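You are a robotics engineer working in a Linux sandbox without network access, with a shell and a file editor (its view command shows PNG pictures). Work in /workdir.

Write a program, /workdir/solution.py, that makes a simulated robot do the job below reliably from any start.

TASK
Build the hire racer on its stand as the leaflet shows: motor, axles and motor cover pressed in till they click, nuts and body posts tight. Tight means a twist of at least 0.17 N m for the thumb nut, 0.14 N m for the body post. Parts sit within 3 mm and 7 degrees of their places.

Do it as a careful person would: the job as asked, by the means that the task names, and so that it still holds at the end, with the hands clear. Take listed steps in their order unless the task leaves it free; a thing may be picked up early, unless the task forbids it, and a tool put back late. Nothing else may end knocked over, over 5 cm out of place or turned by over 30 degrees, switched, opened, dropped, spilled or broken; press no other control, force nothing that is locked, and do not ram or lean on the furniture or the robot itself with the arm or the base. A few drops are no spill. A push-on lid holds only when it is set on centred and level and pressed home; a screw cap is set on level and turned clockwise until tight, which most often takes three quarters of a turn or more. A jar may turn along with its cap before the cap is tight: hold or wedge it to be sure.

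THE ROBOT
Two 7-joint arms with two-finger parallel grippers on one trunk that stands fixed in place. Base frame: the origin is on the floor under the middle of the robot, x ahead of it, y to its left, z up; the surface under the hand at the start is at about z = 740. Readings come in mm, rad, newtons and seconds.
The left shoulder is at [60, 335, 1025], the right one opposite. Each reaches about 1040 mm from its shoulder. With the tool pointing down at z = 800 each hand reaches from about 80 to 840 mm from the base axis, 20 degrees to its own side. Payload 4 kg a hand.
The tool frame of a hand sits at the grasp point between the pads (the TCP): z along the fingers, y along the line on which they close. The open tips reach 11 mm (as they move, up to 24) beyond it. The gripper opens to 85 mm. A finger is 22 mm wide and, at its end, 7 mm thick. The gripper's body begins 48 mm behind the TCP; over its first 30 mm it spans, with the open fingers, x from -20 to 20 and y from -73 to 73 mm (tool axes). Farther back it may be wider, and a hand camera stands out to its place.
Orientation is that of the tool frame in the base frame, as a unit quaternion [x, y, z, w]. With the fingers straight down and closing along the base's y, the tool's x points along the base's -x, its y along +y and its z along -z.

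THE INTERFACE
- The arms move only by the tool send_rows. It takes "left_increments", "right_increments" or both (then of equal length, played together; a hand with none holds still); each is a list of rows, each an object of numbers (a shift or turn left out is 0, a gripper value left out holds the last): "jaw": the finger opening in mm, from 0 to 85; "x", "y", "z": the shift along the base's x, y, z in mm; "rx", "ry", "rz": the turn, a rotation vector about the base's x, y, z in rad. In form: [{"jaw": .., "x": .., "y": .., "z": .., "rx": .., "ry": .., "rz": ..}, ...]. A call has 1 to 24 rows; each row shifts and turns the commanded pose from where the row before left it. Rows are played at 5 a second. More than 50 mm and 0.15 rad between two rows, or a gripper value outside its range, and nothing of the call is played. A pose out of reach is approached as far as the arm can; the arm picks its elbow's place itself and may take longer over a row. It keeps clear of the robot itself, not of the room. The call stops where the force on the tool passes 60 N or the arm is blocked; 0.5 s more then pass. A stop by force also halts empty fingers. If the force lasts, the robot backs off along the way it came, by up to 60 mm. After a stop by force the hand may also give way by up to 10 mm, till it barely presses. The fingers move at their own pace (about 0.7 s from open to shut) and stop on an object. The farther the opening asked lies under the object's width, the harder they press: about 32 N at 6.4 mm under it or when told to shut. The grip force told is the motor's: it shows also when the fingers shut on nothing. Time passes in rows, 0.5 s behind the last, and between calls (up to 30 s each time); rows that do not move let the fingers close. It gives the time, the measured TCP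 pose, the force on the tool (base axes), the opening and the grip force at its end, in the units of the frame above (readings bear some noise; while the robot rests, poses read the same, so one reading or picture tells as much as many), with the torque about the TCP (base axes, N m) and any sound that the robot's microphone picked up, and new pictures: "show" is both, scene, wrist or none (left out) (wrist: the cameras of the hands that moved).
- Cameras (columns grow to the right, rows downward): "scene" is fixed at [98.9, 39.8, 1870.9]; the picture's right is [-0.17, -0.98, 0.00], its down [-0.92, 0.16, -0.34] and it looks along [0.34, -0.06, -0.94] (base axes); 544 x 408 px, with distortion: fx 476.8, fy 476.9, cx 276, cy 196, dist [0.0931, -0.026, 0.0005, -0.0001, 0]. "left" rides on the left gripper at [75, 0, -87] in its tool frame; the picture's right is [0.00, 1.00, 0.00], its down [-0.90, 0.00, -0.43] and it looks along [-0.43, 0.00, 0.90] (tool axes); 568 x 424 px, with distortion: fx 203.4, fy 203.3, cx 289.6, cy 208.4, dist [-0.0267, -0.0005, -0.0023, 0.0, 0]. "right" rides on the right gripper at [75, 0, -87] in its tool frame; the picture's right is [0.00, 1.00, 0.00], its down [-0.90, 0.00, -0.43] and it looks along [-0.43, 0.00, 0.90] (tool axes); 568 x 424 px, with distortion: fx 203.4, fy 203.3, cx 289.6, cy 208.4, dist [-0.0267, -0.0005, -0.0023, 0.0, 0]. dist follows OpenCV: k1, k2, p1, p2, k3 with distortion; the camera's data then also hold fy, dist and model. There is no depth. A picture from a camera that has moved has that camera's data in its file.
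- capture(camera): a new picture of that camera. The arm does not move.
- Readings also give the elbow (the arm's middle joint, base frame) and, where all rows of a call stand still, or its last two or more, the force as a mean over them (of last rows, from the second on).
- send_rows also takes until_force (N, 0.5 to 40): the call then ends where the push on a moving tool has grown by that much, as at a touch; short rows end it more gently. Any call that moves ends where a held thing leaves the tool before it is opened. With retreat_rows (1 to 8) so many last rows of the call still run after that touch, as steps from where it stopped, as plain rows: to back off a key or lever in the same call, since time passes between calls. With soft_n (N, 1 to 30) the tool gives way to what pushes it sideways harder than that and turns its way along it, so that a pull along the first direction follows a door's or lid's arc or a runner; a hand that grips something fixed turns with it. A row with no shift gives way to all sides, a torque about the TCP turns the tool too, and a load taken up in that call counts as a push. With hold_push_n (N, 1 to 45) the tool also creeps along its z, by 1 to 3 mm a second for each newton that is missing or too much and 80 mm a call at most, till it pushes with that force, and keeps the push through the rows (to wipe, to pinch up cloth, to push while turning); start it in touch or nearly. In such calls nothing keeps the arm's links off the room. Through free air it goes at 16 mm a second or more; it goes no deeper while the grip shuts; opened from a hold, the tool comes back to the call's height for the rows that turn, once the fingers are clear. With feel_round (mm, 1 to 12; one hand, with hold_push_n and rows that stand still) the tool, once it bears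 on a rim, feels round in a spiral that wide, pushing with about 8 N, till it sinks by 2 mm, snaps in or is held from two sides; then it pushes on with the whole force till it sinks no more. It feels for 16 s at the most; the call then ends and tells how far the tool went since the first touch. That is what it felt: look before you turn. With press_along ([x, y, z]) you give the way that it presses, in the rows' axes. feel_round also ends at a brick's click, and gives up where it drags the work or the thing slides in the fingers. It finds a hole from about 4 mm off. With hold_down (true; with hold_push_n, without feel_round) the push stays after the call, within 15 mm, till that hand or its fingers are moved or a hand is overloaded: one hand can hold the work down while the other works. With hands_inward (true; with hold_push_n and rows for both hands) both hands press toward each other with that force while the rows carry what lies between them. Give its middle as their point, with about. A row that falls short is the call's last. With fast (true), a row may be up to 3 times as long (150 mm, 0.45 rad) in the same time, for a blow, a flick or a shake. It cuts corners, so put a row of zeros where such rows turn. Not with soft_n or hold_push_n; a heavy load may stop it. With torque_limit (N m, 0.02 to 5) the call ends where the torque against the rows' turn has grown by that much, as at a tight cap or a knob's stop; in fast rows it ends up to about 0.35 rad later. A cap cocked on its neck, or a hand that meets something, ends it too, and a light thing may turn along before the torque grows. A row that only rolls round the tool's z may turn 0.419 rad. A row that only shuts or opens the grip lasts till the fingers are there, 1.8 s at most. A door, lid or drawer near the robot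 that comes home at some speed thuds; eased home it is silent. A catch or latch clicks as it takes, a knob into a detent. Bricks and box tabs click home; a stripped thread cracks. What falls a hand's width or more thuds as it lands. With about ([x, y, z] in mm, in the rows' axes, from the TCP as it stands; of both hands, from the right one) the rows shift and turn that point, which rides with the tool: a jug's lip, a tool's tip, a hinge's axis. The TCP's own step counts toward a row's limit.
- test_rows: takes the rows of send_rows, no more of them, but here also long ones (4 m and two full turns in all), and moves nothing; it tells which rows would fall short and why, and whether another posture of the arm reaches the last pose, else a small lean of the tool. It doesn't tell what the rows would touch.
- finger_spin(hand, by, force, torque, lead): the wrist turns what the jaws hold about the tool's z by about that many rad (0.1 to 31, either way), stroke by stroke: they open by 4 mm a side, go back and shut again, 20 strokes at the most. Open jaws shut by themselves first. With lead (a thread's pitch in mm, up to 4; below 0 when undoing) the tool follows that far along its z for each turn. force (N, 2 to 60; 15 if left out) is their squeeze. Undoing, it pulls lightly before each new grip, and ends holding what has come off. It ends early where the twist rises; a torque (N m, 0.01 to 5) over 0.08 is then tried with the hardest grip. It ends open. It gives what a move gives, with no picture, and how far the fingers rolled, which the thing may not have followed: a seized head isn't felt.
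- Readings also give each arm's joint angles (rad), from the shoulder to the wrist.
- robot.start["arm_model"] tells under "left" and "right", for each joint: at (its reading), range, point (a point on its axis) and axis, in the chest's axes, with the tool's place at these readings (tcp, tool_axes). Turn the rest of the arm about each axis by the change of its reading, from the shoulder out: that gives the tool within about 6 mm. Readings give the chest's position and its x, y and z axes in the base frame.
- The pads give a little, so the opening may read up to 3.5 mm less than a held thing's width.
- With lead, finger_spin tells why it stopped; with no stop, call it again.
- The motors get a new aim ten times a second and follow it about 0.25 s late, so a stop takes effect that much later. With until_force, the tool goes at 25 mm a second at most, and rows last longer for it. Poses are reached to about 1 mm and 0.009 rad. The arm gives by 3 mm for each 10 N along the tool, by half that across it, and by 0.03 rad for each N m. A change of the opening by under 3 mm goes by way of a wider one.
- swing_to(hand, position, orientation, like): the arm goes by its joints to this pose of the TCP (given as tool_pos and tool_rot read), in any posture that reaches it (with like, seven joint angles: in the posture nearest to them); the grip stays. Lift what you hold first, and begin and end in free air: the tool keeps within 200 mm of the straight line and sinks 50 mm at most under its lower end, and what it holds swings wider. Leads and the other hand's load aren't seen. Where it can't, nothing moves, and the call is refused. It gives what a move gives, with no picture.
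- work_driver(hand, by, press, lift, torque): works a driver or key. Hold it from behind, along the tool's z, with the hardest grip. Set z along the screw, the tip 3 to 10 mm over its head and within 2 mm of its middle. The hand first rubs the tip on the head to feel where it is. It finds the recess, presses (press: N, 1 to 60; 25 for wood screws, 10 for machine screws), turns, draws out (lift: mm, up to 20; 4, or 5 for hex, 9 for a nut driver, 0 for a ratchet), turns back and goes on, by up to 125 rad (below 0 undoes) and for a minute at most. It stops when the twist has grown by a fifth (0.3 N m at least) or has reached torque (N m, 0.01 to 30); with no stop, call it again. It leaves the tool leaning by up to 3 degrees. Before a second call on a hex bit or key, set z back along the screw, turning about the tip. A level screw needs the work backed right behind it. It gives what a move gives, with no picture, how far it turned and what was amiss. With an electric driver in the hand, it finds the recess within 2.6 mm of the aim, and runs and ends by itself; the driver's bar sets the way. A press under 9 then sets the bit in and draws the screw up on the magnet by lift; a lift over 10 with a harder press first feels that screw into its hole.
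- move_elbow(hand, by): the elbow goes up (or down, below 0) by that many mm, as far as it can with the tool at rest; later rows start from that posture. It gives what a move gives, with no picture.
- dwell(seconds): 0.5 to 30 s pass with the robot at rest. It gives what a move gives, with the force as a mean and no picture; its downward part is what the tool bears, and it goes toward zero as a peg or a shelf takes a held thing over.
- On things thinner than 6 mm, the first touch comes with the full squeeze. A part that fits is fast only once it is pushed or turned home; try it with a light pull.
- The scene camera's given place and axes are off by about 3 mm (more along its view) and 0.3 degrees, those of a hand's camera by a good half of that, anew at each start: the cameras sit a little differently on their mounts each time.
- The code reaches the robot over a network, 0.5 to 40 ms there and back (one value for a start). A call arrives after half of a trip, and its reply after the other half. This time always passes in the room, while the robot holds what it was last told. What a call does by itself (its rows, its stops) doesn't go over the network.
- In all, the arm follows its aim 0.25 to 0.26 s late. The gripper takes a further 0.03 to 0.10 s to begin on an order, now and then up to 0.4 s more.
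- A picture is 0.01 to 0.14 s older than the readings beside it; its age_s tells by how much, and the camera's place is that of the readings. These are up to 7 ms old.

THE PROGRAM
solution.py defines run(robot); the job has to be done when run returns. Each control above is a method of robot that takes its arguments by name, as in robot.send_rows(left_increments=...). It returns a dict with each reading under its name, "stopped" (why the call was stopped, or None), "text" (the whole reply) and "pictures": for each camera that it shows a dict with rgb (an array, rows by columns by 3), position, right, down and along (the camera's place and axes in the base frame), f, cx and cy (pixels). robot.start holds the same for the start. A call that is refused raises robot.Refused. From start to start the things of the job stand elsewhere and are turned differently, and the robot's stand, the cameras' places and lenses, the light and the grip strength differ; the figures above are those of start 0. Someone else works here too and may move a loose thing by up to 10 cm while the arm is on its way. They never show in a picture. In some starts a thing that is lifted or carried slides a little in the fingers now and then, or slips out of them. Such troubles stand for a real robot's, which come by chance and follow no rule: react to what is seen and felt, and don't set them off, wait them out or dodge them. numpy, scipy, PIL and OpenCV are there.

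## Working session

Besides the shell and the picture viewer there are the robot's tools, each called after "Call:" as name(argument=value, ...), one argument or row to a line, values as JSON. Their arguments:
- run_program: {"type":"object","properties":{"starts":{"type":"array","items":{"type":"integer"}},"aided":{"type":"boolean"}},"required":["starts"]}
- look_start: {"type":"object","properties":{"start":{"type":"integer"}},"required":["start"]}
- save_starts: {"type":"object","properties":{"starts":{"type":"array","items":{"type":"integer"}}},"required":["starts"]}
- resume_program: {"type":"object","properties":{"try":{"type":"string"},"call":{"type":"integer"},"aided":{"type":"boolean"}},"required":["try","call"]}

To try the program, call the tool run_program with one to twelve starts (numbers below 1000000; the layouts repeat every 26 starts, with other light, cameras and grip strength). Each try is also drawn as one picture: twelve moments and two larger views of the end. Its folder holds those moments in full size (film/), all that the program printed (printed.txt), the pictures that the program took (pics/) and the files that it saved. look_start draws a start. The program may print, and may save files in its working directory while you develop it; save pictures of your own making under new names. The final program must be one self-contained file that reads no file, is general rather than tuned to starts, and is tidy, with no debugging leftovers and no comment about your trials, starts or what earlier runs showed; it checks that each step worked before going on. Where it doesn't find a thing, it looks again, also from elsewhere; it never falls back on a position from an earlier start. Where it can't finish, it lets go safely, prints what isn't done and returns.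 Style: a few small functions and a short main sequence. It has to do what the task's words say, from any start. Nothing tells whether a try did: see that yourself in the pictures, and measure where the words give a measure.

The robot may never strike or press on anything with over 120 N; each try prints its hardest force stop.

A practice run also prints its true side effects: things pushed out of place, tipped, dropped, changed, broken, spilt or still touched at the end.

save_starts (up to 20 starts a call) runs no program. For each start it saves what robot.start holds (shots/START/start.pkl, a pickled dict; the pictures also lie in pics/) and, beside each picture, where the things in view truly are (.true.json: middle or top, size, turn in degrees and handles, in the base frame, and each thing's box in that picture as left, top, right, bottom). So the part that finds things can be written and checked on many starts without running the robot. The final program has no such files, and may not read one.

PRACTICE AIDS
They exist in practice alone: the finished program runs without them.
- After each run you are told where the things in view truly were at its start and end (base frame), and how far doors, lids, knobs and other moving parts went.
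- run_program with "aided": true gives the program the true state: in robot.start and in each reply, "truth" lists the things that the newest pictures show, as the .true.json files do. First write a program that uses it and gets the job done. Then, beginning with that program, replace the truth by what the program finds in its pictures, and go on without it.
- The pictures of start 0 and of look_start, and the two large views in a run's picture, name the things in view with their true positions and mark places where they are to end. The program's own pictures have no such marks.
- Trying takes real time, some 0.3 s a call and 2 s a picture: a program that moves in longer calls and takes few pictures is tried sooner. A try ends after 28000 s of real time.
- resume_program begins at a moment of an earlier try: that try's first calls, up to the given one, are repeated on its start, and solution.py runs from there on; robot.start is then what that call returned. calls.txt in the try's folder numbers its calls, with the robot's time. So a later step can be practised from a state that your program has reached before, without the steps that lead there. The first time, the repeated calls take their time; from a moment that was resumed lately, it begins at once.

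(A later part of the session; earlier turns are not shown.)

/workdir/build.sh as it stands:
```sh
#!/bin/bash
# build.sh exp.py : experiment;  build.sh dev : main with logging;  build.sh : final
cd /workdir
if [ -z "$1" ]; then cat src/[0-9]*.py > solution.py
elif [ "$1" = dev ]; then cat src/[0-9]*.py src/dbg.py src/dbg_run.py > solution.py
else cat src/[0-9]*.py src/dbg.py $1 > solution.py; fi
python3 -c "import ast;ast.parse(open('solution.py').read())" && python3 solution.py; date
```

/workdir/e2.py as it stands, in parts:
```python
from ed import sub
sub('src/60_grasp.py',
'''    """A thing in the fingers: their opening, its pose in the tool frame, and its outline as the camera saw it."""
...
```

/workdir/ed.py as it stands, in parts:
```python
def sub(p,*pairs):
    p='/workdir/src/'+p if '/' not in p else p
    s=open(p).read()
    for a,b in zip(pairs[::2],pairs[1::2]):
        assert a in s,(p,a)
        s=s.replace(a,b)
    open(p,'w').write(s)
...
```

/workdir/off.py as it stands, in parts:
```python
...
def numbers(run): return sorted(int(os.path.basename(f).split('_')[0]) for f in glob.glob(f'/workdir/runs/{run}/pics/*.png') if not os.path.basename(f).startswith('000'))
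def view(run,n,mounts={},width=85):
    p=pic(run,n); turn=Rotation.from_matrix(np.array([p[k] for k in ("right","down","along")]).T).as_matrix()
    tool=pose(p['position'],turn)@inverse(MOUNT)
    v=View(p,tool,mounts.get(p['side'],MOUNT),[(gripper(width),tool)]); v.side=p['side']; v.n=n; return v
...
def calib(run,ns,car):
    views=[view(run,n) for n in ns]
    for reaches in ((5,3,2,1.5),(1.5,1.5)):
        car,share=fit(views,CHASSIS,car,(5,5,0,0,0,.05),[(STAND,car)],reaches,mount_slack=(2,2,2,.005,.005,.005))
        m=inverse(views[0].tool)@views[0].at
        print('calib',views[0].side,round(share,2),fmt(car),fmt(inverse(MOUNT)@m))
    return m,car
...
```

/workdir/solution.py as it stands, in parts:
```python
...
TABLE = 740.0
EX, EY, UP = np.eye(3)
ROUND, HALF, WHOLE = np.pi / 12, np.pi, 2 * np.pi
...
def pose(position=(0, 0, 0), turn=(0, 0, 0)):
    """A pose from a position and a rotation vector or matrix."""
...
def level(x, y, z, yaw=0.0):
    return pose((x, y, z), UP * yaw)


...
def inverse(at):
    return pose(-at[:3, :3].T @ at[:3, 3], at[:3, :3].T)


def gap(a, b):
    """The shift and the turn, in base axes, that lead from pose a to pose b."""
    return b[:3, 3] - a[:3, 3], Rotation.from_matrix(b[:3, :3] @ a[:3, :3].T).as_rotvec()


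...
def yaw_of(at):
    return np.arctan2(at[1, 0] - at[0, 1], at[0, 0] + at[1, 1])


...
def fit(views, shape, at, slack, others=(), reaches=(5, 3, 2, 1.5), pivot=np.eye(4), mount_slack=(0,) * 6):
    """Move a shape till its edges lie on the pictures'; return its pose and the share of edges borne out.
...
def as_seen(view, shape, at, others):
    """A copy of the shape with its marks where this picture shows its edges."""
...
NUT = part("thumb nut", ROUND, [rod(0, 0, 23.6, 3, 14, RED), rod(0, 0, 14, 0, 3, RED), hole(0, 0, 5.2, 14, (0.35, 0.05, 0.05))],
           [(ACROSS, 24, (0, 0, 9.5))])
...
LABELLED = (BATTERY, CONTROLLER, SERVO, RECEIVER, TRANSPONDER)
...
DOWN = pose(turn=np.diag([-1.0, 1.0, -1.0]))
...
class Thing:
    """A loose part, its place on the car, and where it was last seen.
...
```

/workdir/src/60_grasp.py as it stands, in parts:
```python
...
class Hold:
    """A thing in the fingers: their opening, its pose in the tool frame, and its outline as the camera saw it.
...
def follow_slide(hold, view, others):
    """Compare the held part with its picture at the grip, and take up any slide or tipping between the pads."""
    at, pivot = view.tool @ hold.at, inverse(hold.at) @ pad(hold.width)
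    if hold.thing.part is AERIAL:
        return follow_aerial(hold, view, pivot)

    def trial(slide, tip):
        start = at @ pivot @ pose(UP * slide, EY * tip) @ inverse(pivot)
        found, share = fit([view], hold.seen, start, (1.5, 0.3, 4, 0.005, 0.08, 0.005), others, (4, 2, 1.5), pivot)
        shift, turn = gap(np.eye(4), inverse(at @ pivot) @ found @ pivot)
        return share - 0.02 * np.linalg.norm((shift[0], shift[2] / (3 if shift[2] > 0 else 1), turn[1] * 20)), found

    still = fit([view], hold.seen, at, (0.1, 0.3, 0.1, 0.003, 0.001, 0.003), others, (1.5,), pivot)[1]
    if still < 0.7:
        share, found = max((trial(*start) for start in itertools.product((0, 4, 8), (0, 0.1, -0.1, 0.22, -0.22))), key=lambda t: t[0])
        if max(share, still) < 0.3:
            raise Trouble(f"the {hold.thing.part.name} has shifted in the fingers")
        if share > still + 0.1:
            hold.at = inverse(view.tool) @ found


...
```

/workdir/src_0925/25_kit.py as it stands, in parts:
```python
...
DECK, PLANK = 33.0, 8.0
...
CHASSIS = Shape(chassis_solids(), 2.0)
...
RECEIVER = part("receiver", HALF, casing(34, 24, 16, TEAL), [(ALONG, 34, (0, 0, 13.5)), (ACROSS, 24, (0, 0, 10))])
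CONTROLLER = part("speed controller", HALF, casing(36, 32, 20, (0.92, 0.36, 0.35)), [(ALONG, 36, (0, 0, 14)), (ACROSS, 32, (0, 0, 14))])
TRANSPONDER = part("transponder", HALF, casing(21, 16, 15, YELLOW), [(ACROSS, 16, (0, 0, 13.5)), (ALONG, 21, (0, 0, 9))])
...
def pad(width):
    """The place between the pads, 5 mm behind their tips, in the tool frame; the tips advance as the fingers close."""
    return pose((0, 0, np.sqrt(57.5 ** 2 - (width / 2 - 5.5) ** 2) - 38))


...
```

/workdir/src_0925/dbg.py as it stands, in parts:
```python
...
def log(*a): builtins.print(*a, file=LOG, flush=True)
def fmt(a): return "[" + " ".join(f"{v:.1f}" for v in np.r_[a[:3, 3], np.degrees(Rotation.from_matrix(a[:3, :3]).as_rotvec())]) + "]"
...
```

View /workdir/v/a.png

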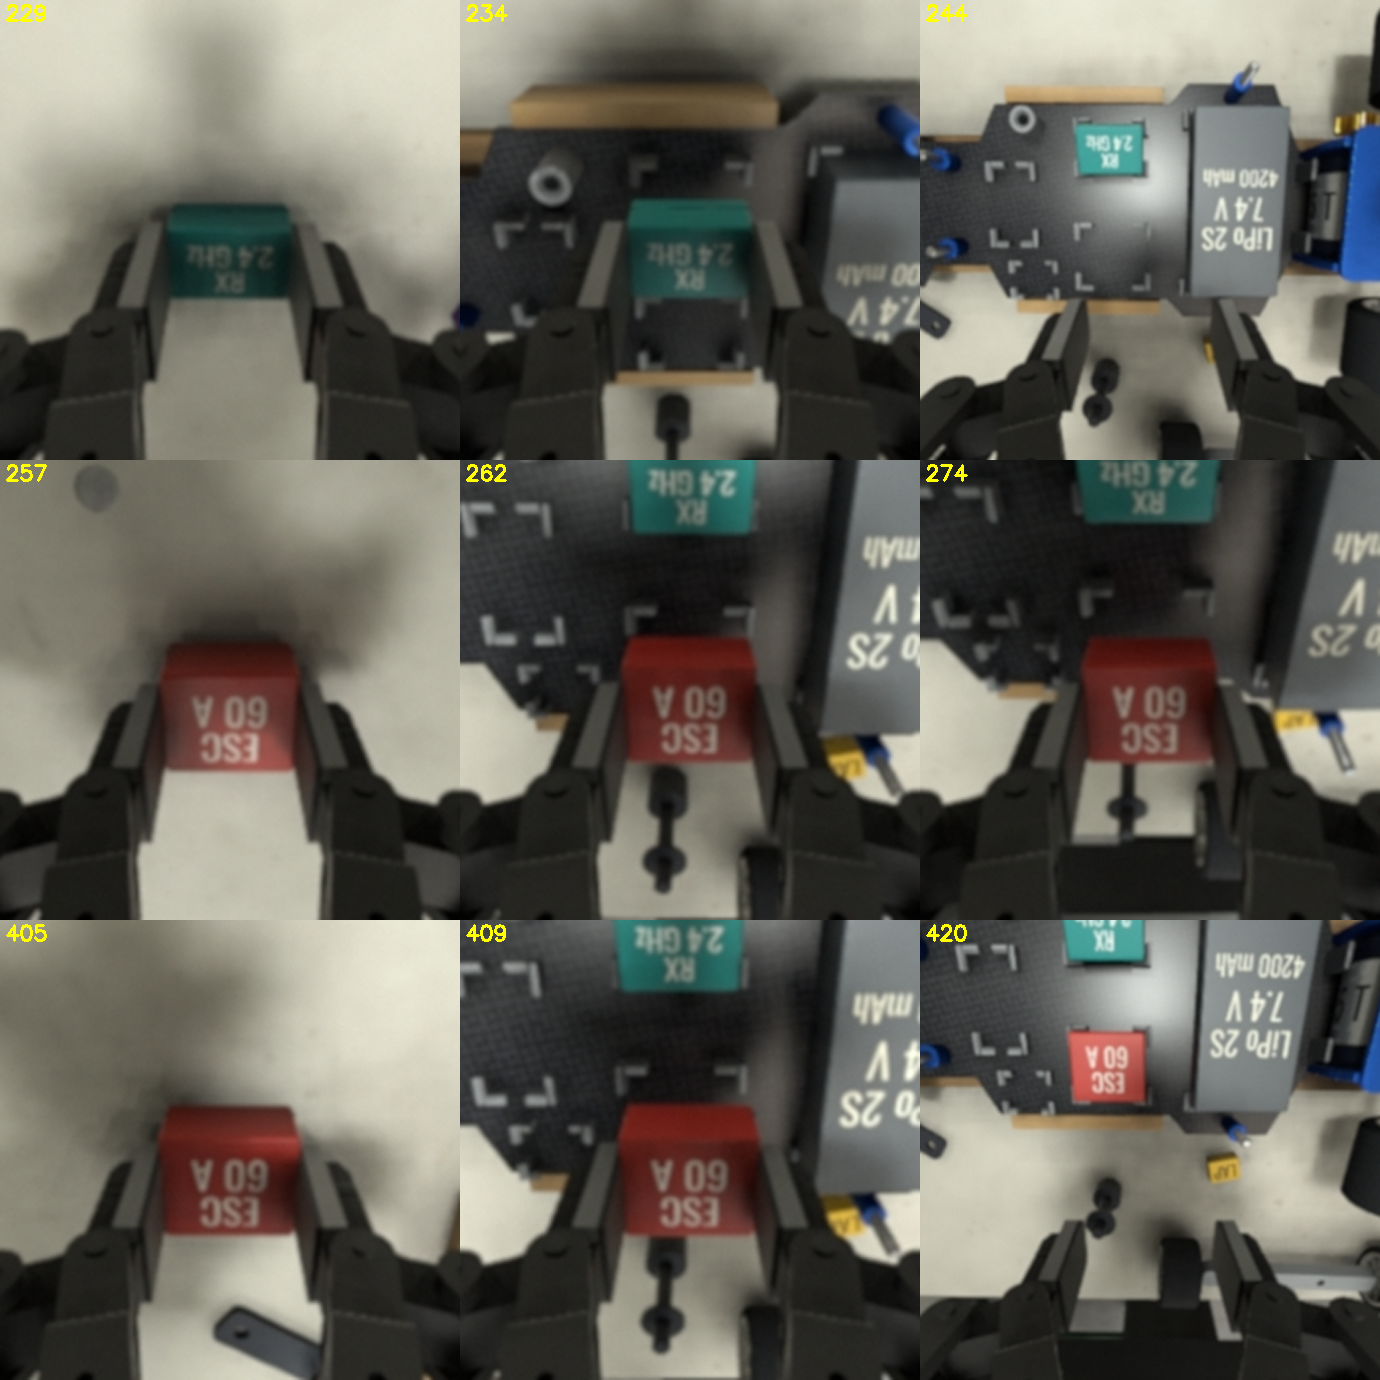

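```bash
cd /workdir; cat > t27.py <<'EOF'
from off import *
run='031_start311'
ns=numbers(run)
car=level(520,50,TABLE,HALF/2)
ml,car=calib(run,ns[12:16],car); ml,car=calib(run,ns[12:16],car)
M={'left':ml}
for part,a,b,xy,yaw,w in ((RECEIVER,229,234,(427,354),47,34),(CONTROLLER,257,262,(598,553),157,36),(CONTROLLER,405,409,(576.3,300.9),None,36)):
    va=view(run,a,M,w-2); vb=view(run,b,M,w-2)
    y=yaw_of(va.tool@DOWN)+HALF/2
    at=level(*xy,TABLE,y); at,s=fit([va],part.shape,at,(2,2,0,0,0,.02),[])
    held=inverse(va.tool)@at; seen=as_seen(va,part.shape,at,[])
    at=vb.tool@held; pivot=inverse(held)@pad(w-2); others=[(CHASSIS,car)]
    print(part.name,round(s,2),'still',fit([vb],seen,at,(0.1, 0.3, 0.1, 0.003, 0.001, 0.003), others, (1.5,), pivot)[1])
    for slide,tip in itertools.product((0,4,8),(0,.1,-.1,.22,-.22)):
        start = at @ pivot @ pose(UP * slide, EY * tip) @ inverse(pivot)
        found, share = fit([vb], seen, start, (1.5, 0.3, 4, 0.005, 0.08, 0.005), others, (4, 2, 1.5), pivot)
        shift, turn = gap(np.eye(4), inverse(at @ pivot) @ found @ pivot)
        if share>.5: print('  ',slide,tip,round(share,2),shift.round(1),round(np.degrees(turn[1]),1))
print('seat checks')
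for part,nn,place in ((RECEIVER,[244],(16,-31,DECK)),(RECEIVER,[244,420],(16,-31,DECK)),(RECEIVER,[244,420,471,498],(16,-31,DECK)),(CONTROLLER,[420],(16,29,DECK)),(CONTROLLER,[420,471,498],(16,29,DECK)),(TRANSPONDER,[471],(62,43,DECK))):
    vs=[view(run,n,M,50) for n in nn]; seat=car@pose(place); others=[(CHASSIS,car)]
    at,s=fit(vs,part.shape,seat,(1.5,1.5,1.5,.04,.04,.03),others,(4,2,1.5)); print(part.name,nn,'old',round(s,2),fmt(inverse(seat)@at))
    for t in (EX*.22,-EX*.22,EY*.18,-EY*.18):
        at,s=fit(vs,part.shape,seat@pose(3*UP,t),(1.5,1.5,1.5,.04,.04,.03),others,(4,2,1.5)); print('    ',t,round(s,2),fmt(inverse(seat)@at))
EOF
./build.sh dev; timeout 200 python3 t27.py; cp final_v2.py solution.py; grep -n "def chassis_solids" -A32 src/25_kit.py
```

```text
calib left 0.52 [518.7, 50.2, 740.0, 0.0, 0.0, 89.9] [0.2, 0.8, -1.4, 0.2, 0.0, -0.0]
calib left 0.54 [518.7, 50.1, 740.0, 0.0, 0.0, 89.9] [0.2, 0.9, -1.4, 0.2, 0.0, -0.0]
calib left 0.53 [518.7, 50.1, 740.0, 0.0, 0.0, 89.9] [0.2, 0.8, -1.4, 0.2, 0.0, -0.0]
calib left 0.54 [518.7, 50.1, 740.0, 0.0, 0.0, 89.9] [0.2, 0.9, -1.4, 0.2, 0.0, -0.0]
receiver 0.7 still 0.4027777777777778
   0 0 0.68 [-0.   0.   1.4] -0.5
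   0 0.1 0.66 [-0.4  0.   0.8] 5.2
   0 -0.1 0.68 [ 0.6 -0.   1.3] -4.2
   0 0.22 0.64 [-0.3 -0.  -0.7] 11.5
   0 -0.22 0.74 [ 1.6 -0.   1.5] -15.6
   4 0.1 0.72 [-0.6  0.   1.2] 4.6
   4 0.22 0.64 [-0.6  0.   0.2] 10.0
   4 -0.22 0.72 [1.2 0.  2. ] -16.2
speed controller 0.38 still 0.23711340206185566
   0 0 0.75 [-1.3  0.   2.9] 11.8
   0 0.1 0.78 [-1.2  0.   2.5] 12.5
   0 0.22 0.78 [-1.   0.   2.3] 12.8
   4 0 0.76 [-0.4  0.   5.1] -3.5
   4 0.1 0.65 [-1.4  0.   4.3] 6.7
   4 -0.1 0.66 [0.5 0.1 4.6] -6.6
   4 0.22 0.79 [-1.3  0.   2.8] 12.6
   4 -0.22 0.54 [0.6 0.  5.4] -13.8
   8 0 0.74 [-0.5  0.1  5.3] -3.8
   8 0.1 0.65 [-1.7  0.1  5.1] 4.4
   8 -0.1 0.59 [0.6 0.  4.8] -8.1
   8 -0.22 0.54 [0.7 0.  5.4] -15.4
speed controller 0.52 still 0.8333333333333334
   0 0 0.85 [-0.2 -0.   0.8] -4.0
   0 0.1 0.82 [-1.   0.  -0.2] 7.3
   0 -0.1 0.75 [ 0.4 -0.   0.5] -6.2
   0 0.22 0.8 [-0.7  0.  -1.3] 11.3
   0 -0.22 0.73 [ 0.2 -0.   1.2] -12.5
   4 0 0.88 [-0.3 -0.1  1. ] -3.8
   4 0.1 0.81 [-1.1  0.   0.3] 5.4
   4 -0.1 0.75 [ 0.3 -0.   0.6] -6.8
   4 0.22 0.78 [-1.   0.  -0.6] 9.9
   4 -0.22 0.7 [-0.1  0.   1.6] -12.9
seat checks
receiver [244] old 0.84 [-0.0, 1.4, -0.6, -1.0, 0.2, 0.5]
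     [0.22 0.   0.  ] 0.58 [-0.1, 1.8, 2.5, 11.1, 0.2, 0.5]
     [-0.22 -0.   -0.  ] 0.72 [-0.4, -1.1, 1.7, -12.5, 0.3, 0.3]
     [0.   0.18 0.  ] 0.62 [-1.9, 2.1, 2.0, -1.1, 9.3, -0.5]
     [-0.   -0.18 -0.  ] 0.66 [1.4, 2.2, 2.5, -1.3, -9.4, 1.2]
receiver [244, 420] old 0.69 [0.3, 0.4, -2.0, -3.2, 1.1, 1.0]
     [0.22 0.   0.  ] 0.47 [0.2, 2.0, 1.5, 12.4, 0.5, 0.6]
     [-0.22 -0.   -0.  ] 0.74 [-0.1, -0.5, 0.3, -12.6, 1.1, 0.4]
     [0.   0.18 0.  ] 0.48 [-2.3, 1.1, 1.8, -2.6, 10.0, -0.3]
     [-0.   -0.18 -0.  ] 0.55 [1.6, 1.1, 2.1, -2.9, -9.3, 1.6]
receiver [244, 420, 471, 498] old 0.51 [-0.1, 1.8, 0.1, -3.2, -1.1, 0.0]
     [0.22 0.   0.  ] 0.29 [0.4, 2.0, 2.5, 11.7, 0.1, 0.4]
     [-0.22 -0.   -0.  ] 0.65 [0.2, -0.3, 1.1, -12.1, -2.7, 0.4]
     [0.   0.18 0.  ] 0.59 [-1.8, 0.7, 0.9, -7.0, 8.9, -0.5]
     [-0.   -0.18 -0.  ] 0.63 [1.3, 0.5, 1.2, -7.7, -6.7, 0.4]
speed controller [420] old 1.0 [0.3, 0.2, -2.1, -0.9, 1.0, -0.3]
     [0.22 0.   0.  ] 0.2 [-0.6, 0.1, 2.9, 12.4, -0.5, 0.5]
     [-0.22 -0.   -0.  ] 0.16 [-0.6, 1.4, 2.5, -13.5, -0.6, -0.6]
     [0.   0.18 0.  ] 0.46 [-2.6, 0.3, 1.2, -0.8, 10.2, 0.5]
     [-0.   -0.18 -0.  ] 0.42 [1.7, -0.7, 3.3, 0.6, -8.9, -0.7]
speed controller [420, 471, 498] old 0.69 [1.0, -0.6, -1.6, -2.5, -2.7, -0.0]
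     [0.22 0.   0.  ] 0.62 [0.8, 3.1, -1.3, 9.9, -2.2, 0.3]
     [-0.22 -0.   -0.  ] 0.32 [0.7, -1.8, 0.3, -13.7, -0.3, 0.4]
     [0.   0.18 0.  ] 0.63 [-1.1, -0.7, -1.8, -2.8, 6.7, 1.1]
     [-0.   -0.18 -0.  ] 0.51 [-0.1, -1.0, 0.3, -2.8, -9.4, -0.5]
transponder [471] old 0.87 [1.0, 0.1, -0.4, -0.1, 0.4, 0.1]
     [0.22 0.   0.  ] 0.39 [1.5, 0.1, 2.7, 12.6, 0.7, -0.1]
     [-0.22 -0.   -0.  ] 0.52 [1.4, -0.1, 2.6, -12.7, 0.8, -0.2]
     [0.   0.18 0.  ] 0.69 [-0.7, -0.3, 2.8, 0.2, 9.9, 0.4]
     [-0.   -0.18 -0.  ] 0.72 [1.4, -0.4, 2.9, 0.2, -10.0, -0.3]
33:def chassis_solids():
34-    plates = ([(-165, 31), (-90, 31)], [(-90, 31), (-74, 66), (-26, 66), (-16, 56)], [(-16, 56), (81, 56), (92, 35)],
35-              [(92, 35), (126, 35)], [(126, 35), (134, 49), (165, 41)])
36-    solids = [prism(mirrored(half), DECK - 3, DECK, CARBON) for half in plates]
37-    solids += [block(-110, 0, 20, 44, DECK, DECK + 0.6, GREY),
38-               rod(60, -43, 13, DECK, 50.5, GREY), hole(60, -43, 5.7, 50.5, BLACK)]
39-    for s in SIDES:
40-        walls = [(-163, -154.5, 71.5), (-154.5, -139.5, 46.3)]
41-        walls += [(-139.5, -92, 71.5)] if s > 0 else [(-139.5, -113.7, 71.5), (-113.7, -106.3, 47.7), (-106.3, -92, 71.5)]
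42-        solids += [block((a + b) / 2, s * 29.1, b - a, 3.9, DECK, top, BLUE) for a, b, top in walls]
43-        solids += [block(-110 + t * 20.4, s * 19, 2.5, 10, DECK, 53.6, GREY) for t in SIDES]
44-        solids += [rod(-127, s * 29.2, 4, 71.5, 77.7, STEEL), rod(148, s * 30, 6, DECK, 62.5, STEEL),
45-                   rod(-50, s * 59.5, 8.4, DECK, 56, BLUE), rod(-50, s * 59.5, 5, 56, 74, STEEL),
46-                   rod(108, s * 24, 10.6, DECK, 45, BLUE), rod(108, s * 24, 5, 45, 59.8, STEEL)]
47-    for x, y, dx, dy, arm in ((-50, 0, 48, 97, 7), (16, 29, 37, 33, 7), (16, -31, 35, 25, 6.5),
48-                              (62, 43, 22, 17, 4.5), (72, 0, 21, 41, 6.5)):
49-        for s, t in itertools.product(SIDES, SIDES):
50-            solids += [block(x + s * (dx + 3) / 2, y + t * (dy - arm) / 2, 3, arm, DECK, 40.3, GREY),
51-                       block(x + s * (dx - arm) / 2, y + t * (dy + 3) / 2, arm, 3, DECK, 40.3, GREY)]
52-    return solids
53-
54-
55-def wheels(diameter, inner, outer):
56-    return [solid for s in SIDES for solid in (roller(diameter, s * inner, s * outer, TYRE),
57-                                               roller(40, s * (inner - 0.02), s * (outer + 0.02), (0.45, 0.45, 0.44)))]
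58-
59-
60-CHASSIS = Shape(chassis_solids(), 2.0)
61-STAND = Shape([block(0, 0, 356, 86, 0, PLANK, WOOD)] + [block(32, s * 60.5, 88, 8, 0, DECK + 0.5, WOOD) for s in SIDES]
62-              + [block(s * 169.5, 0, 8, 48, PLANK, DECK - 0.5, WOOD) for s in SIDES], 2.0)
63-LEAN = np.radians(28)
64-LEAFLET = Shape([Solid(*(np.array([(0, y, 0), (305 * np.sin(LEAN), y, 305 * np.cos(LEAN)), (170, y, 0)])
65-                         for y in (-212, 212)), WHITE)], 4.0)
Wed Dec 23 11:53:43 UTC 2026
```

```bash
cd /workdir; grep -n "def err" -A12 src/dbg.py; python3 - <<'EOF'
import glob,re,collections
tot=collections.Counter(); out=[]
for f in sorted(glob.glob('runs/0[12]*/log.txt')):
    if int(f[5:8])<14: continue
    step=None
    for l in open(f):
        m=re.search(r'STEP (\d+) \w+ (.*?) t=',l)
        if m: step=m.group(2)
        if 'follow_slide' in l and 'moved' in l:
            v=eval(re.search(r'moved (\[.*?\])',l).group(1)); tot[step]+=1
            if max(map(abs,v))>0.05 and step in ('battery','receiver','speed controller','transponder','servo'): out.append(f"{f[5:-8]} {step} {l.strip()[l.strip().index('moved'):][:130]}")
print(tot); print('\n'.join(out[-45:]))
EOF
```

```text
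47:def err(part, at):
48-    T = G["truth"]; T = T.get("things", []) if isinstance(T, dict) else T
49-    T = [t for t in T if t["name"] == TRUE[part.name][0]]
50-    if not T: return "truth:none"
51-    c = apply(at, part.shape.middle)
52-    t = min(T, key=lambda t: np.linalg.norm(c - t["centre"]))
53-    yaw = np.degrees(wrap(yaw_of(at) - np.radians(t["yaw"] + TRUE[part.name][1]), part.period)) if part.period > 1 else 0
54-    return f"err={np.round(c - t['centre'], 1).tolist()} yaw {yaw:.1f} truetilt {t['tilt']}".replace(", ", " ")
55-
56-def hook(name, after=None, quiet=False, before=None):
57-    f = globals()[name]
58-    def g(*a, **k):
59-        state = before(*a, **k) if before else NoneTraceback (most recent call last):
  File "<stdin>", line 10, in <module>
  File "<string>", line 1
    [0.0 0.0 0.0 0.0 0.0 0.0]
     ^^^^^^^
SyntaxError: invalid syntax. Perhaps you forgot a comma?
```

```bash
cd /workdir; python3 - <<'EOF'
import glob,re,collections
tot=collections.Counter(); out=[]
for f in sorted(glob.glob('runs/0[12]*/log.txt')):
    if int(f[5:8])<12: continue
    step=None
    for l in open(f):
        m=re.search(r'STEP (\d+) \w+ (.*?) t=',l)
        if m: step=m.group(2)
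        if 'follow_slide' in l and 'moved [' in l:
            v=[float(x) for x in re.search(r'moved \[(.*?)\]',l).group(1).replace(',',' ').split()]; tot[step]+=1
            if max(map(abs,v))>0.05 and step in ('battery','receiver','speed controller','transponder','servo'): out.append(f"{f[5:-8]} {step} {l.strip()[l.strip().index('moved'):][:130]}")
print(tot); print('\n'.join(out[-45:]))
EOF
```

```text
Counter({'rear axle': 140, 'front axle': 116, 'motor': 63, 'thumb nut': 57, 'body post': 55, 'bumper': 48, 'speed controller': 41, 'battery': 32, 'motor cover': 31, 'receiver': 31, 'transponder': 26, 'servo': 25, 'aerial': 24, 'battery brace': 23, '2 receiver': 2, '0 aerial': 1, '0 servo': 1, '1 aerial': 1, '1 transponder': 1, '1 body post': 1})
016_start2 speed controller moved [-0.1 -0.8 -0.5 -10.3 0.0 -0.0] err=[-1.1 0.2 -0.8] yaw -0.2 truetilt 0
016_start2 speed controller moved [-0.2 -0.7 0.7 0.2 -0.0 0.0] err=[-0.4 -0.5 0.3] yaw 0.1 truetilt 10
016_start2 servo moved [-0.1 -1.4 -1.7 -3.0 -0.0 0.0] err=[-0.2 0.3 -1.9] yaw 0.2 truetilt 0
018_start65 battery moved [-0.0 -0.4 -6.0 -0.7 -0.0 -0.1] err=[-0.2 -0.1 -0.2] yaw -0.1 truetilt 0
018_start65 receiver moved [0.0 0.6 -1.3 13.6 -0.0 0.0] err=[1.3 0.2 1.1] yaw -0.1 truetilt 2
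018_start65 transponder moved [-1.3 0.0 -1.0 -0.0 7.9 -0.0] err=[0.4 0.3 -1.3] yaw 0.7 truetilt 0
018_start66 battery moved [-0.0 0.6 -1.2 1.1 -0.0 0.0] err=[0.4 -0.3 -1.2] yaw 0.0 truetilt 0
018_start76 receiver moved [-0.0 1.0 2.2 18.8 0.0 -0.0] err=[2.1 0.1 1.7] yaw -0.4 truetilt 0
023_start146 speed controller moved [0.0 -0.1 -1.3 0.2 0.0 -0.0] err=[0.2 -0.4 -0.1] yaw 0.1 truetilt 1
023_start146 servo moved [-0.2 0.1 -0.9 -1.3 0.0 0.1] err=[0.2 -0.3 1.7] yaw 0.1 truetilt 1
024_start134 receiver moved [0.0 1.7 2.1 5.4 0.0 -0.0] err=[-1.1 0.6 -2.6] yaw -0.1 truetilt 169
024_start134 speed controller moved [0.1 2.0 4.1 7.9 -0.0 0.0] err=[0.3 0.1 -0.5] yaw -0.1 truetilt 5
024_start137 receiver moved [0.0 -0.3 -1.6 -0.3 0.0 -0.0] err=[0.3 -0.3 -0.3] yaw -0.3 truetilt 1
024_start137 transponder moved [1.2 -0.0 -0.3 -0.0 -5.7 0.0] err=[-0.2 1.0 -0.8] yaw 0.3 truetilt 1
024_start155 speed controller moved [-0.0 0.7 -0.0 2.9 -0.1 -0.1] err=[-0.5 0.2 1.2] yaw -2.3 truetilt 179
024_start155 transponder moved [0.0 0.5 -1.1 5.1 0.0 -0.0] err=[0.2 1.9 -1.6] yaw -0.0 truetilt 7
026_start209 transponder moved [2.0 0.0 0.5 0.0 -16.2 -0.0] err=[0.4 -0.7 0.0] yaw 0.1 truetilt 0
```

```bash
cd /workdir; python3 - <<'EOF'
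import glob,re,collections
out=collections.defaultdict(list)
for f in sorted(glob.glob('runs/0[12]*/log.txt')):
    if int(f[5:8])<16: continue
    step=None
    for l in open(f):
        m=re.search(r'STEP (\d+) \w+ (.*?) t=',l)
        if m: step=m.group(2)
        if 'follow_slide' in l and 'moved [' in l:
            v=[float(x) for x in re.search(r'moved \[(.*?)\]',l).group(1).replace(',',' ').split()]
            t=re.search(r'truetilt (\d+)',l)
            if max(map(abs,v[3:]))>4 and t and step in ('thumb nut','body post','motor cover','battery brace','bumper'): out[step].append(f"{f[5:8]}/{f[14:-8]}:{max(v[3:],key=abs):.0f}/{t.group(1)}")
for k,v in out.items(): print(k,' '.join(v))
EOF
cat > e3.py <<'EOF'
from ed import sub
sub('src/60_grasp.py',
'''    """Compare the held part with its picture at the grip, and take up any slide or tipping between the pads."""
    at, pivot = view.tool @ hold.at, inverse(hold.at) @ pad(hold.width)
''',
'''    """Compare the held part with its picture at the grip, and take up any slide or tipping between the pads.

    A box looks much the same slid or tipped; the flat pads hold it square, so it is taken to slide only.
    """
    at, pivot = view.tool @ hold.at, inverse(hold.at) @ pad(hold.width)
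    tips, tip_slack = ((0,), 0.005) if hold.thing.part in LABELLED else ((0, 0.1, -0.1, 0.22, -0.22), 0.08)
''',
'''(1.5, 0.3, 4, 0.005, 0.08, 0.005)''', '''(1.5, 0.3, 4, 0.005, tip_slack, 0.005)''',
'''itertools.product((0, 4, 8), (0, 0.1, -0.1, 0.22, -0.22)))''', '''itertools.product((0, 4, 8), tips))''')
EOF
python3 e3.py; ./build.sh dev
cat > t28.py <<'EOF'
from off import *
run='031_start311'
ns=numbers(run)
car=level(520,50,TABLE,HALF/2)
ml,car=calib(run,ns[12:16],car)
M={'left':ml}
for part,a,b,xy,w in ((RECEIVER,229,234,(427,354),34),(CONTROLLER,257,262,(598,553),36),(CONTROLLER,405,409,(576.3,300.9),36)):
    va=view(run,a,M,w-2); vb=view(run,b,M,w-2)
    at=level(*xy,TABLE,yaw_of(va.tool@DOWN)+HALF/2); at,s=fit([va],part.shape,at,(2,2,0,0,0,.02),[])
    held=inverse(va.tool)@at; t=Thing(part); h=Hold(t,w-2,held,as_seen(va,part.shape,at,[]))
    follow_slide(h,vb,[(CHASSIS,car)]); print(part.name,fmt(inverse(held)@h.at))
EOF
timeout 100 python3 t28.py; cp final_v2.py solution.py
```

```text
battery brace 018/65:5/0
thumb nut 018/66:12/1 026/211:-6/0 026/215:-8/0
motor cover 024/137:29/36 024/137:17/37 024/137:-14/11
bumper 024/137:5/5 024/137:5/6
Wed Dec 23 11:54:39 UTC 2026
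calib left 0.52 [518.7, 50.2, 740.0, 0.0, 0.0, 89.9] [0.2, 0.8, -1.4, 0.2, 0.0, -0.0]
calib left 0.54 [518.7, 50.1, 740.0, 0.0, 0.0, 89.9] [0.2, 0.9, -1.4, 0.2, 0.0, -0.0]
receiver [0.0, -0.1, -1.4, -0.0, 0.0, 0.1]
speed controller [0.1, -0.8, -4.9, -0.0, -0.0, 0.0]
speed controller [0.0, 0.0, 0.0, -0.0, -0.0, 0.0]
```

```bash
cd /workdir; cat > e4.py <<'EOF'
from ed import sub
sub('src/60_grasp.py',
'A box looks much the same slid or tipped; the flat pads hold it square, so it is taken to slide only.',
'A box or a nut looks much the same slid or tipped; the flat pads hold it square, so it is taken to slide only.',
'hold.thing.part in LABELLED else ((0, 0.1', 'hold.thing.part in (*LABELLED, NUT) else ((0, 0.1')
EOF
python3 e4.py; ./build.sh dev; timeout 100 python3 t28.py | tail -3; ./build.sh; cp solution.py final_v3.py; diff final_v2.py final_v3.py; grep -nE "open\(|pickle|truth|start ?[0-9]{1,3}" solution.py | head
```

```text
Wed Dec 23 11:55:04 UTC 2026
receiver [0.0, -0.1, -1.4, -0.0, 0.0, 0.1]
speed controller [0.1, -0.8, -4.9, -0.0, -0.0, 0.0]
speed controller [0.0, 0.0, 0.0, -0.0, -0.0, 0.0]
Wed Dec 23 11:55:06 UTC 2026
1545c1545,1548
<     """Compare the held part with its picture at the grip, and take up any slide or tipping between the pads."""
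---
>     """Compare the held part with its picture at the grip, and take up any slide or tipping between the pads.
> 
>     A box or a nut looks much the same slid or tipped; the flat pads hold it square, so it is taken to slide only.
>     """
1546a1550
>     tips, tip_slack = ((0,), 0.005) if hold.thing.part in (*LABELLED, NUT) else ((0, 0.1, -0.1, 0.22, -0.22), 0.08)
1552c1556
<         found, share = fit([view], hold.seen, start, (1.5, 0.3, 4, 0.005, 0.08, 0.005), others, (4, 2, 1.5), pivot)
---
>         found, share = fit([view], hold.seen, start, (1.5, 0.3, 4, 0.005, tip_slack, 0.005), others, (4, 2, 1.5), pivot)
1558c1562
<         share, found = max((trial(*start) for start in itertools.product((0, 4, 8), (0, 0.1, -0.1, 0.22, -0.22))), key=lambda t: t[0])
---
>         share, found = max((trial(*start) for start in itertools.product((0, 4, 8), tips)), key=lambda t: t[0])
```

Call:
run_program(
  starts=[312,313,314,315],
)

```text
start 312: the program ran to its end; ended at 1569 s after 957 calls; force stops 1, the hardest at 65 N; side effects: none; picture: runs/032_start312/film.png
truly, at the start (base frame, mm): short battery middle [374.0, 379.0, 752.0], turned -146.0 degrees; steering servo middle [465.0, 302.0, 756.0], turned -95.0 degrees; speed controller middle [594.0, 161.0, 750.0], turned -119.0 degrees; radio receiver middle [493.0, 382.0, 748.0], turned 56.0 degrees; lap transponder middle [552.0, 327.0, 747.0], turned -158.0 degrees; battery brace middle [458.0, 121.0, 747.0], turned 93.0 degrees; foam bumper middle [765.0, 287.0, 750.0], turned 112.0 degrees; aerial tube middle [617.0, -264.0, 803.0], turned -95.0 degrees; electric motor middle [441.0, -309.0, 758.0], turned -68.0 degrees; rear axle middle [442.0, -436.0, 768.0],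 turned -70.0 degrees; front axle middle [396.0, -85.0, 766.0], turned -5.0 degrees; motor cover middle [776.0, -408.0, 748.0], turned -103.0 degrees; thumb nut middle [641.0, -60.0, 747.0], turned 57.0 degrees; thumb nut middle [363.0, -264.0, 747.0], turned -59.0 degrees; body post middle [419.0, -532.0, 771.0], turned -1.0 degrees; body post middle [645.0, -191.0, 771.0], turned 74.0 degrees
truly, at the end (base frame, mm): short battery middle [520.0, -100.0, 785.0], turned 90.0 degrees; steering servo middle [520.0, 22.0, 789.0], turned -90.0 degrees; speed controller middle [491.0, -34.0, 783.0], turned -90.0 degrees; radio receiver middle [551.0, -33.0, 781.0], turned 90.0 degrees; lap transponder middle [477.0, 12.0, 780.0], turned 90.0 degrees; battery brace middle [520.0, -100.0, 805.0], turned 0.0 degrees; foam bumper middle [519.0, 101.0, 783.0], turned -178.0 degrees; aerial tube middle [561.0, 12.0, 828.0], turned -75.0 degrees; electric motor middle [529.0, -160.0, 792.0], turned -90.0 degrees; rear axle middle [520.0, -197.0, 794.0], turned -90.0 degrees; front axle middle [520.0, 58.0, 792.0], turned -90.0 degrees; motor cover middle [520.0, -177.0, 820.0], turned -90.0 degrees; thumb nut middle [460.0, -100.0, 809.0], turned -80.0 degrees; thumb nut middle [579.0, -100.0, 809.0], turned -176.0 degrees; body post middle [490.0, 98.0, 824.0], turned 47.0 degrees; body post middle [550.0, 98.0, 824.0], turned 101.0 degrees
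the fingers missed the transponder; trying again
the servo slipped from the fingers; trying again
the servo slipped from the fingers; trying again
the racer is built

start 313: the program ran to its end; ended at 1404 s after 920 calls; force stops 0; side effects: none; picture: runs/032_start313/film.png
truly, at the start (base frame, mm): short battery middle [588.0, 302.0, 752.0], turned -152.0 degrees; steering servo middle [443.0, 416.0, 756.0], turned -141.0 degrees; speed controller middle [388.0, 310.0, 750.0], turned 30.0 degrees; radio receiver middle [563.0, 477.0, 748.0], turned -171.0 degrees; lap transponder middle [389.0, 429.0, 747.0], turned 98.0 degrees; battery brace middle [433.0, 191.0, 747.0], turned 33.0 degrees; foam bumper middle [780.0, 404.0, 750.0], turned 162.0 degrees; aerial tube middle [650.0, -184.0, 803.0], turned -91.0 degrees; electric motor middle [454.0, -208.0, 758.0], turned -88.0 degrees; rear axle middle [479.0, -371.0, 768.0], turned -113.0 degrees; front axle middle [417.0, 24.0, 766.0], turned -13.0 degrees; motor cover middle [562.0, -172.0, 748.0], turned 12.0 degrees; thumb nut middle [675.0, -114.0, 747.0], turned -124.0 degrees; thumb nut middle [839.0, -180.0, 747.0], turned -94.0 degrees; body post middle [755.0, -158.0, 771.0], turned -22.0 degrees; body post middle [656.0, -382.0, 771.0], turned -171.0 degrees
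truly, at the end (base frame, mm): short battery middle [570.0, -1.0, 785.0], turned 90.0 degrees; steering servo middle [570.0, 122.0, 789.0], turned -90.0 degrees; speed controller middle [541.0, 66.0, 783.0], turned -90.0 degrees; radio receiver middle [601.0, 66.0, 781.0], turned 90.0 degrees; lap transponder middle [527.0, 112.0, 780.0], turned 90.0 degrees; battery brace middle [571.0, -1.0, 805.0], turned 180.0 degrees; foam bumper middle [571.0, 201.0, 783.0], turned 179.0 degrees; aerial tube middle [613.0, 110.0, 828.0], turned 14.0 degrees; electric motor middle [579.0, -61.0, 792.0], turned -90.0 degrees; rear axle middle [570.0, -98.0, 794.0], turned -90.0 degrees; front axle middle [571.0, 157.0, 792.0], turned -90.0 degrees; motor cover middle [570.0, -78.0, 820.0], turned -91.0 degrees; thumb nut middle [510.0, 0.0, 809.0], turned 89.0 degrees; thumb nut middle [629.0, -1.0, 809.0], turned -129.0 degrees; body post middle [601.0, 197.0, 824.0], turned -127.0 degrees; body post middle [541.0, 198.0, 824.0], turned 141.0 degrees
the racer is built

start 314: the program ran to its end; ended at 1155 s after 715 calls; force stops 0; side effects: none; picture: runs/032_start314/film.png
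truly, at the start (base frame, mm): short battery middle [330.0, 174.0, 752.0], turned -74.0 degrees; steering servo middle [384.0, 446.0, 756.0], turned 138.0 degrees; speed controller middle [598.0, 182.0, 750.0], turned -87.0 degrees; radio receiver middle [326.0, 371.0, 748.0], turned 154.0 degrees; lap transponder middle [334.0, 297.0, 747.0], turned 12.0 degrees; battery brace middle [431.0, 279.0, 747.0], turned 4.0 degrees; foam bumper middle [484.0, 551.0, 750.0], turned 146.0 degrees; aerial tube middle [568.0, -177.0, 803.0], turned -92.0 degrees; electric motor middle [305.0, -188.0, 758.0], turned -77.0 degrees; rear axle middle [401.0, -347.0, 768.0], turned -95.0 degrees; front axle middle [307.0, -25.0, 766.0], turned -10.0 degrees; motor cover middle [434.0, -209.0, 748.0], turned 103.0 degrees; thumb nut middle [706.0, -372.0, 747.0], turned 172.0 degrees; thumb nut middle [415.0, -455.0, 747.0], turned 53.0 degrees; body post middle [332.0, -269.0, 771.0], turned 28.0 degrees; body post middle [717.0, -255.0, 771.0], turned 177.0 degrees
truly, at the end (base frame, mm): short battery middle [470.0, 0.0, 785.0], turned -90.0 degrees; steering servo middle [469.0, 122.0, 789.0], turned -90.0 degrees; speed controller middle [441.0, 66.0, 783.0], turned -90.0 degrees; radio receiver middle [500.0, 66.0, 781.0], turned -90.0 degrees; lap transponder middle [426.0, 112.0, 780.0], turned -90.0 degrees; battery brace middle [470.0, 0.0, 805.0], turned 0.0 degrees; foam bumper middle [470.0, 201.0, 783.0], turned 180.0 degrees; aerial tube middle [513.0, 108.0, 828.0], turned -60.0 degrees; electric motor middle [479.0, -60.0, 792.0], turned -90.0 degrees; rear axle middle [470.0, -97.0, 794.0], turned -90.0 degrees; front axle middle [470.0, 158.0, 792.0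], turned -90.0 degrees; motor cover middle [470.0, -77.0, 820.0], turned 90.0 degrees; thumb nut middle [529.0, 0.0, 809.0], turned 79.0 degrees; thumb nut middle [410.0, 0.0, 809.0], turned -22.0 degrees; body post middle [500.0, 198.0, 824.0], turned -19.0 degrees; body post middle [440.0, 198.0, 824.0], turned 128.0 degrees
the racer is built

start 315: the program ran to its end; ended at 1478 s after 969 calls; force stops 0; side effects: none; picture: runs/032_start315/film.png
truly, at the start (base frame, mm): short battery middle [637.0, 373.0, 752.0], turned 40.0 degrees; steering servo middle [489.0, 260.0, 756.0], turned 159.0 degrees; speed controller middle [420.0, 423.0, 750.0], turned -55.0 degrees; radio receiver middle [845.0, 290.0, 748.0], turned 50.0 degrees; lap transponder middle [576.0, 268.0, 747.0], turned 171.0 degrees; battery brace middle [445.0, 127.0, 747.0], turned 19.0 degrees; foam bumper middle [669.0, 134.0, 750.0], turned 92.0 degrees; aerial tube middle [679.0, -210.0, 803.0], turned -104.0 degrees; electric motor middle [458.0, -230.0, 758.0], turned -64.0 degrees; rear axle middle [479.0, -335.0, 768.0], turned -96.0 degrees; front axle middle [432.0, -27.0, 766.0], turned -16.0 degrees; motor cover middle [667.0, -57.0, 748.0], turned 53.0 degrees; thumb nut middle [762.0, -408.0, 747.0], turned -138.0 degrees; thumb nut middle [546.0, -218.0, 747.0], turned 58.0 degrees; body post middle [671.0, -158.0, 771.0], turned 55.0 degrees; body post middle [623.0, -163.0, 771.0], turned 73.0 degrees
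truly, at the end (base frame, mm): short battery middle [570.0, -1.0, 785.0], turned 90.0 degrees; steering servo middle [570.0, 122.0, 789.0], turned -90.0 degrees; speed controller middle [541.0, 65.0, 783.0], turned -90.0 degrees; radio receiver middle [601.0, 65.0, 781.0], turned 90.0 degrees; lap transponder middle [527.0, 111.0, 780.0], turned 90.0 degrees; battery brace middle [570.0, 0.0, 805.0], turned 0.0 degrees; foam bumper middle [570.0, 201.0, 783.0], turned 180.0 degrees; aerial tube middle [613.0, 109.0, 828.0], turned 60.0 degrees; electric motor middle [579.0, -60.0, 792.0], turned -90.0 degrees; rear axle middle [570.0, -97.0, 794.0], turned -90.0 degrees; front axle middle [570.0, 158.0, 792.0], turned 90.0 degrees; motor cover middle [570.0, -77.0, 820.0], turned 90.0 degrees; thumb nut middle [629.0, 0.0, 809.0], turned 126.0 degrees; thumb nut middle [510.0, 0.0, 809.0], turned -58.0 degrees; body post middle [600.0, 198.0, 824.0], turned 10.0 degrees; body post middle [540.0, 198.0, 824.0], turned -62.0 degrees
the racer is built
```

```bash
cd /workdir; cmp solution.py final_v3.py && cmp solution.py runs/032_start315/solution.py && echo "solution.py is the file that was run"; grep -v -E "s (send_rows|capture|swing_to)$" runs/032_start312/calls.txt | head; python3 - <<'EOF'
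import cv2,numpy as np,glob
ims=[]
for s in range(305,316):
    if s==311: continue
    im=cv2.imread(glob.glob(f'runs/03*_start{s}/film.png')[0])[600:,690:1230]
    im=cv2.resize(im,(432,320),interpolation=cv2.INTER_AREA); cv2.putText(im,str(s),(5,22),0,.8,(255,255,255),2); ims.append(im)
ims+=[ims[0]*0]*2
cv2.imwrite('v/a.png',np.vstack([np.hstack(ims[i:i+4]) for i in range(0,12,4)]))
EOF
sed -n 1,25p solution.py; wc -l solution.py
```

```text
solution.py is the file that was run
"""Build the hire racer on its stand.

The hand cameras survey the table, and a model of each part is fitted to the pictures. Then, step by step as in the
leaflet, a part is looked at from close by, picked up, set into its place by sight and touch, and checked.
"""
import copy
import functools
import itertools
from collections import namedtuple

import cv2
import numpy as np
from scipy.ndimage import gaussian_filter, maximum_filter, maximum_filter1d
from scipy.optimize import least_squares
from scipy.spatial.transform import Rotation

TABLE = 740.0
EX, EY, UP = np.eye(3)
ROUND, HALF, WHOLE = np.pi / 12, np.pi, 2 * np.pi


# ---------------------------------------------------------------- poses (4 x 4, mm)

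def unit(v):
    v = np.asarray(v, float)
2006 solution.py
```

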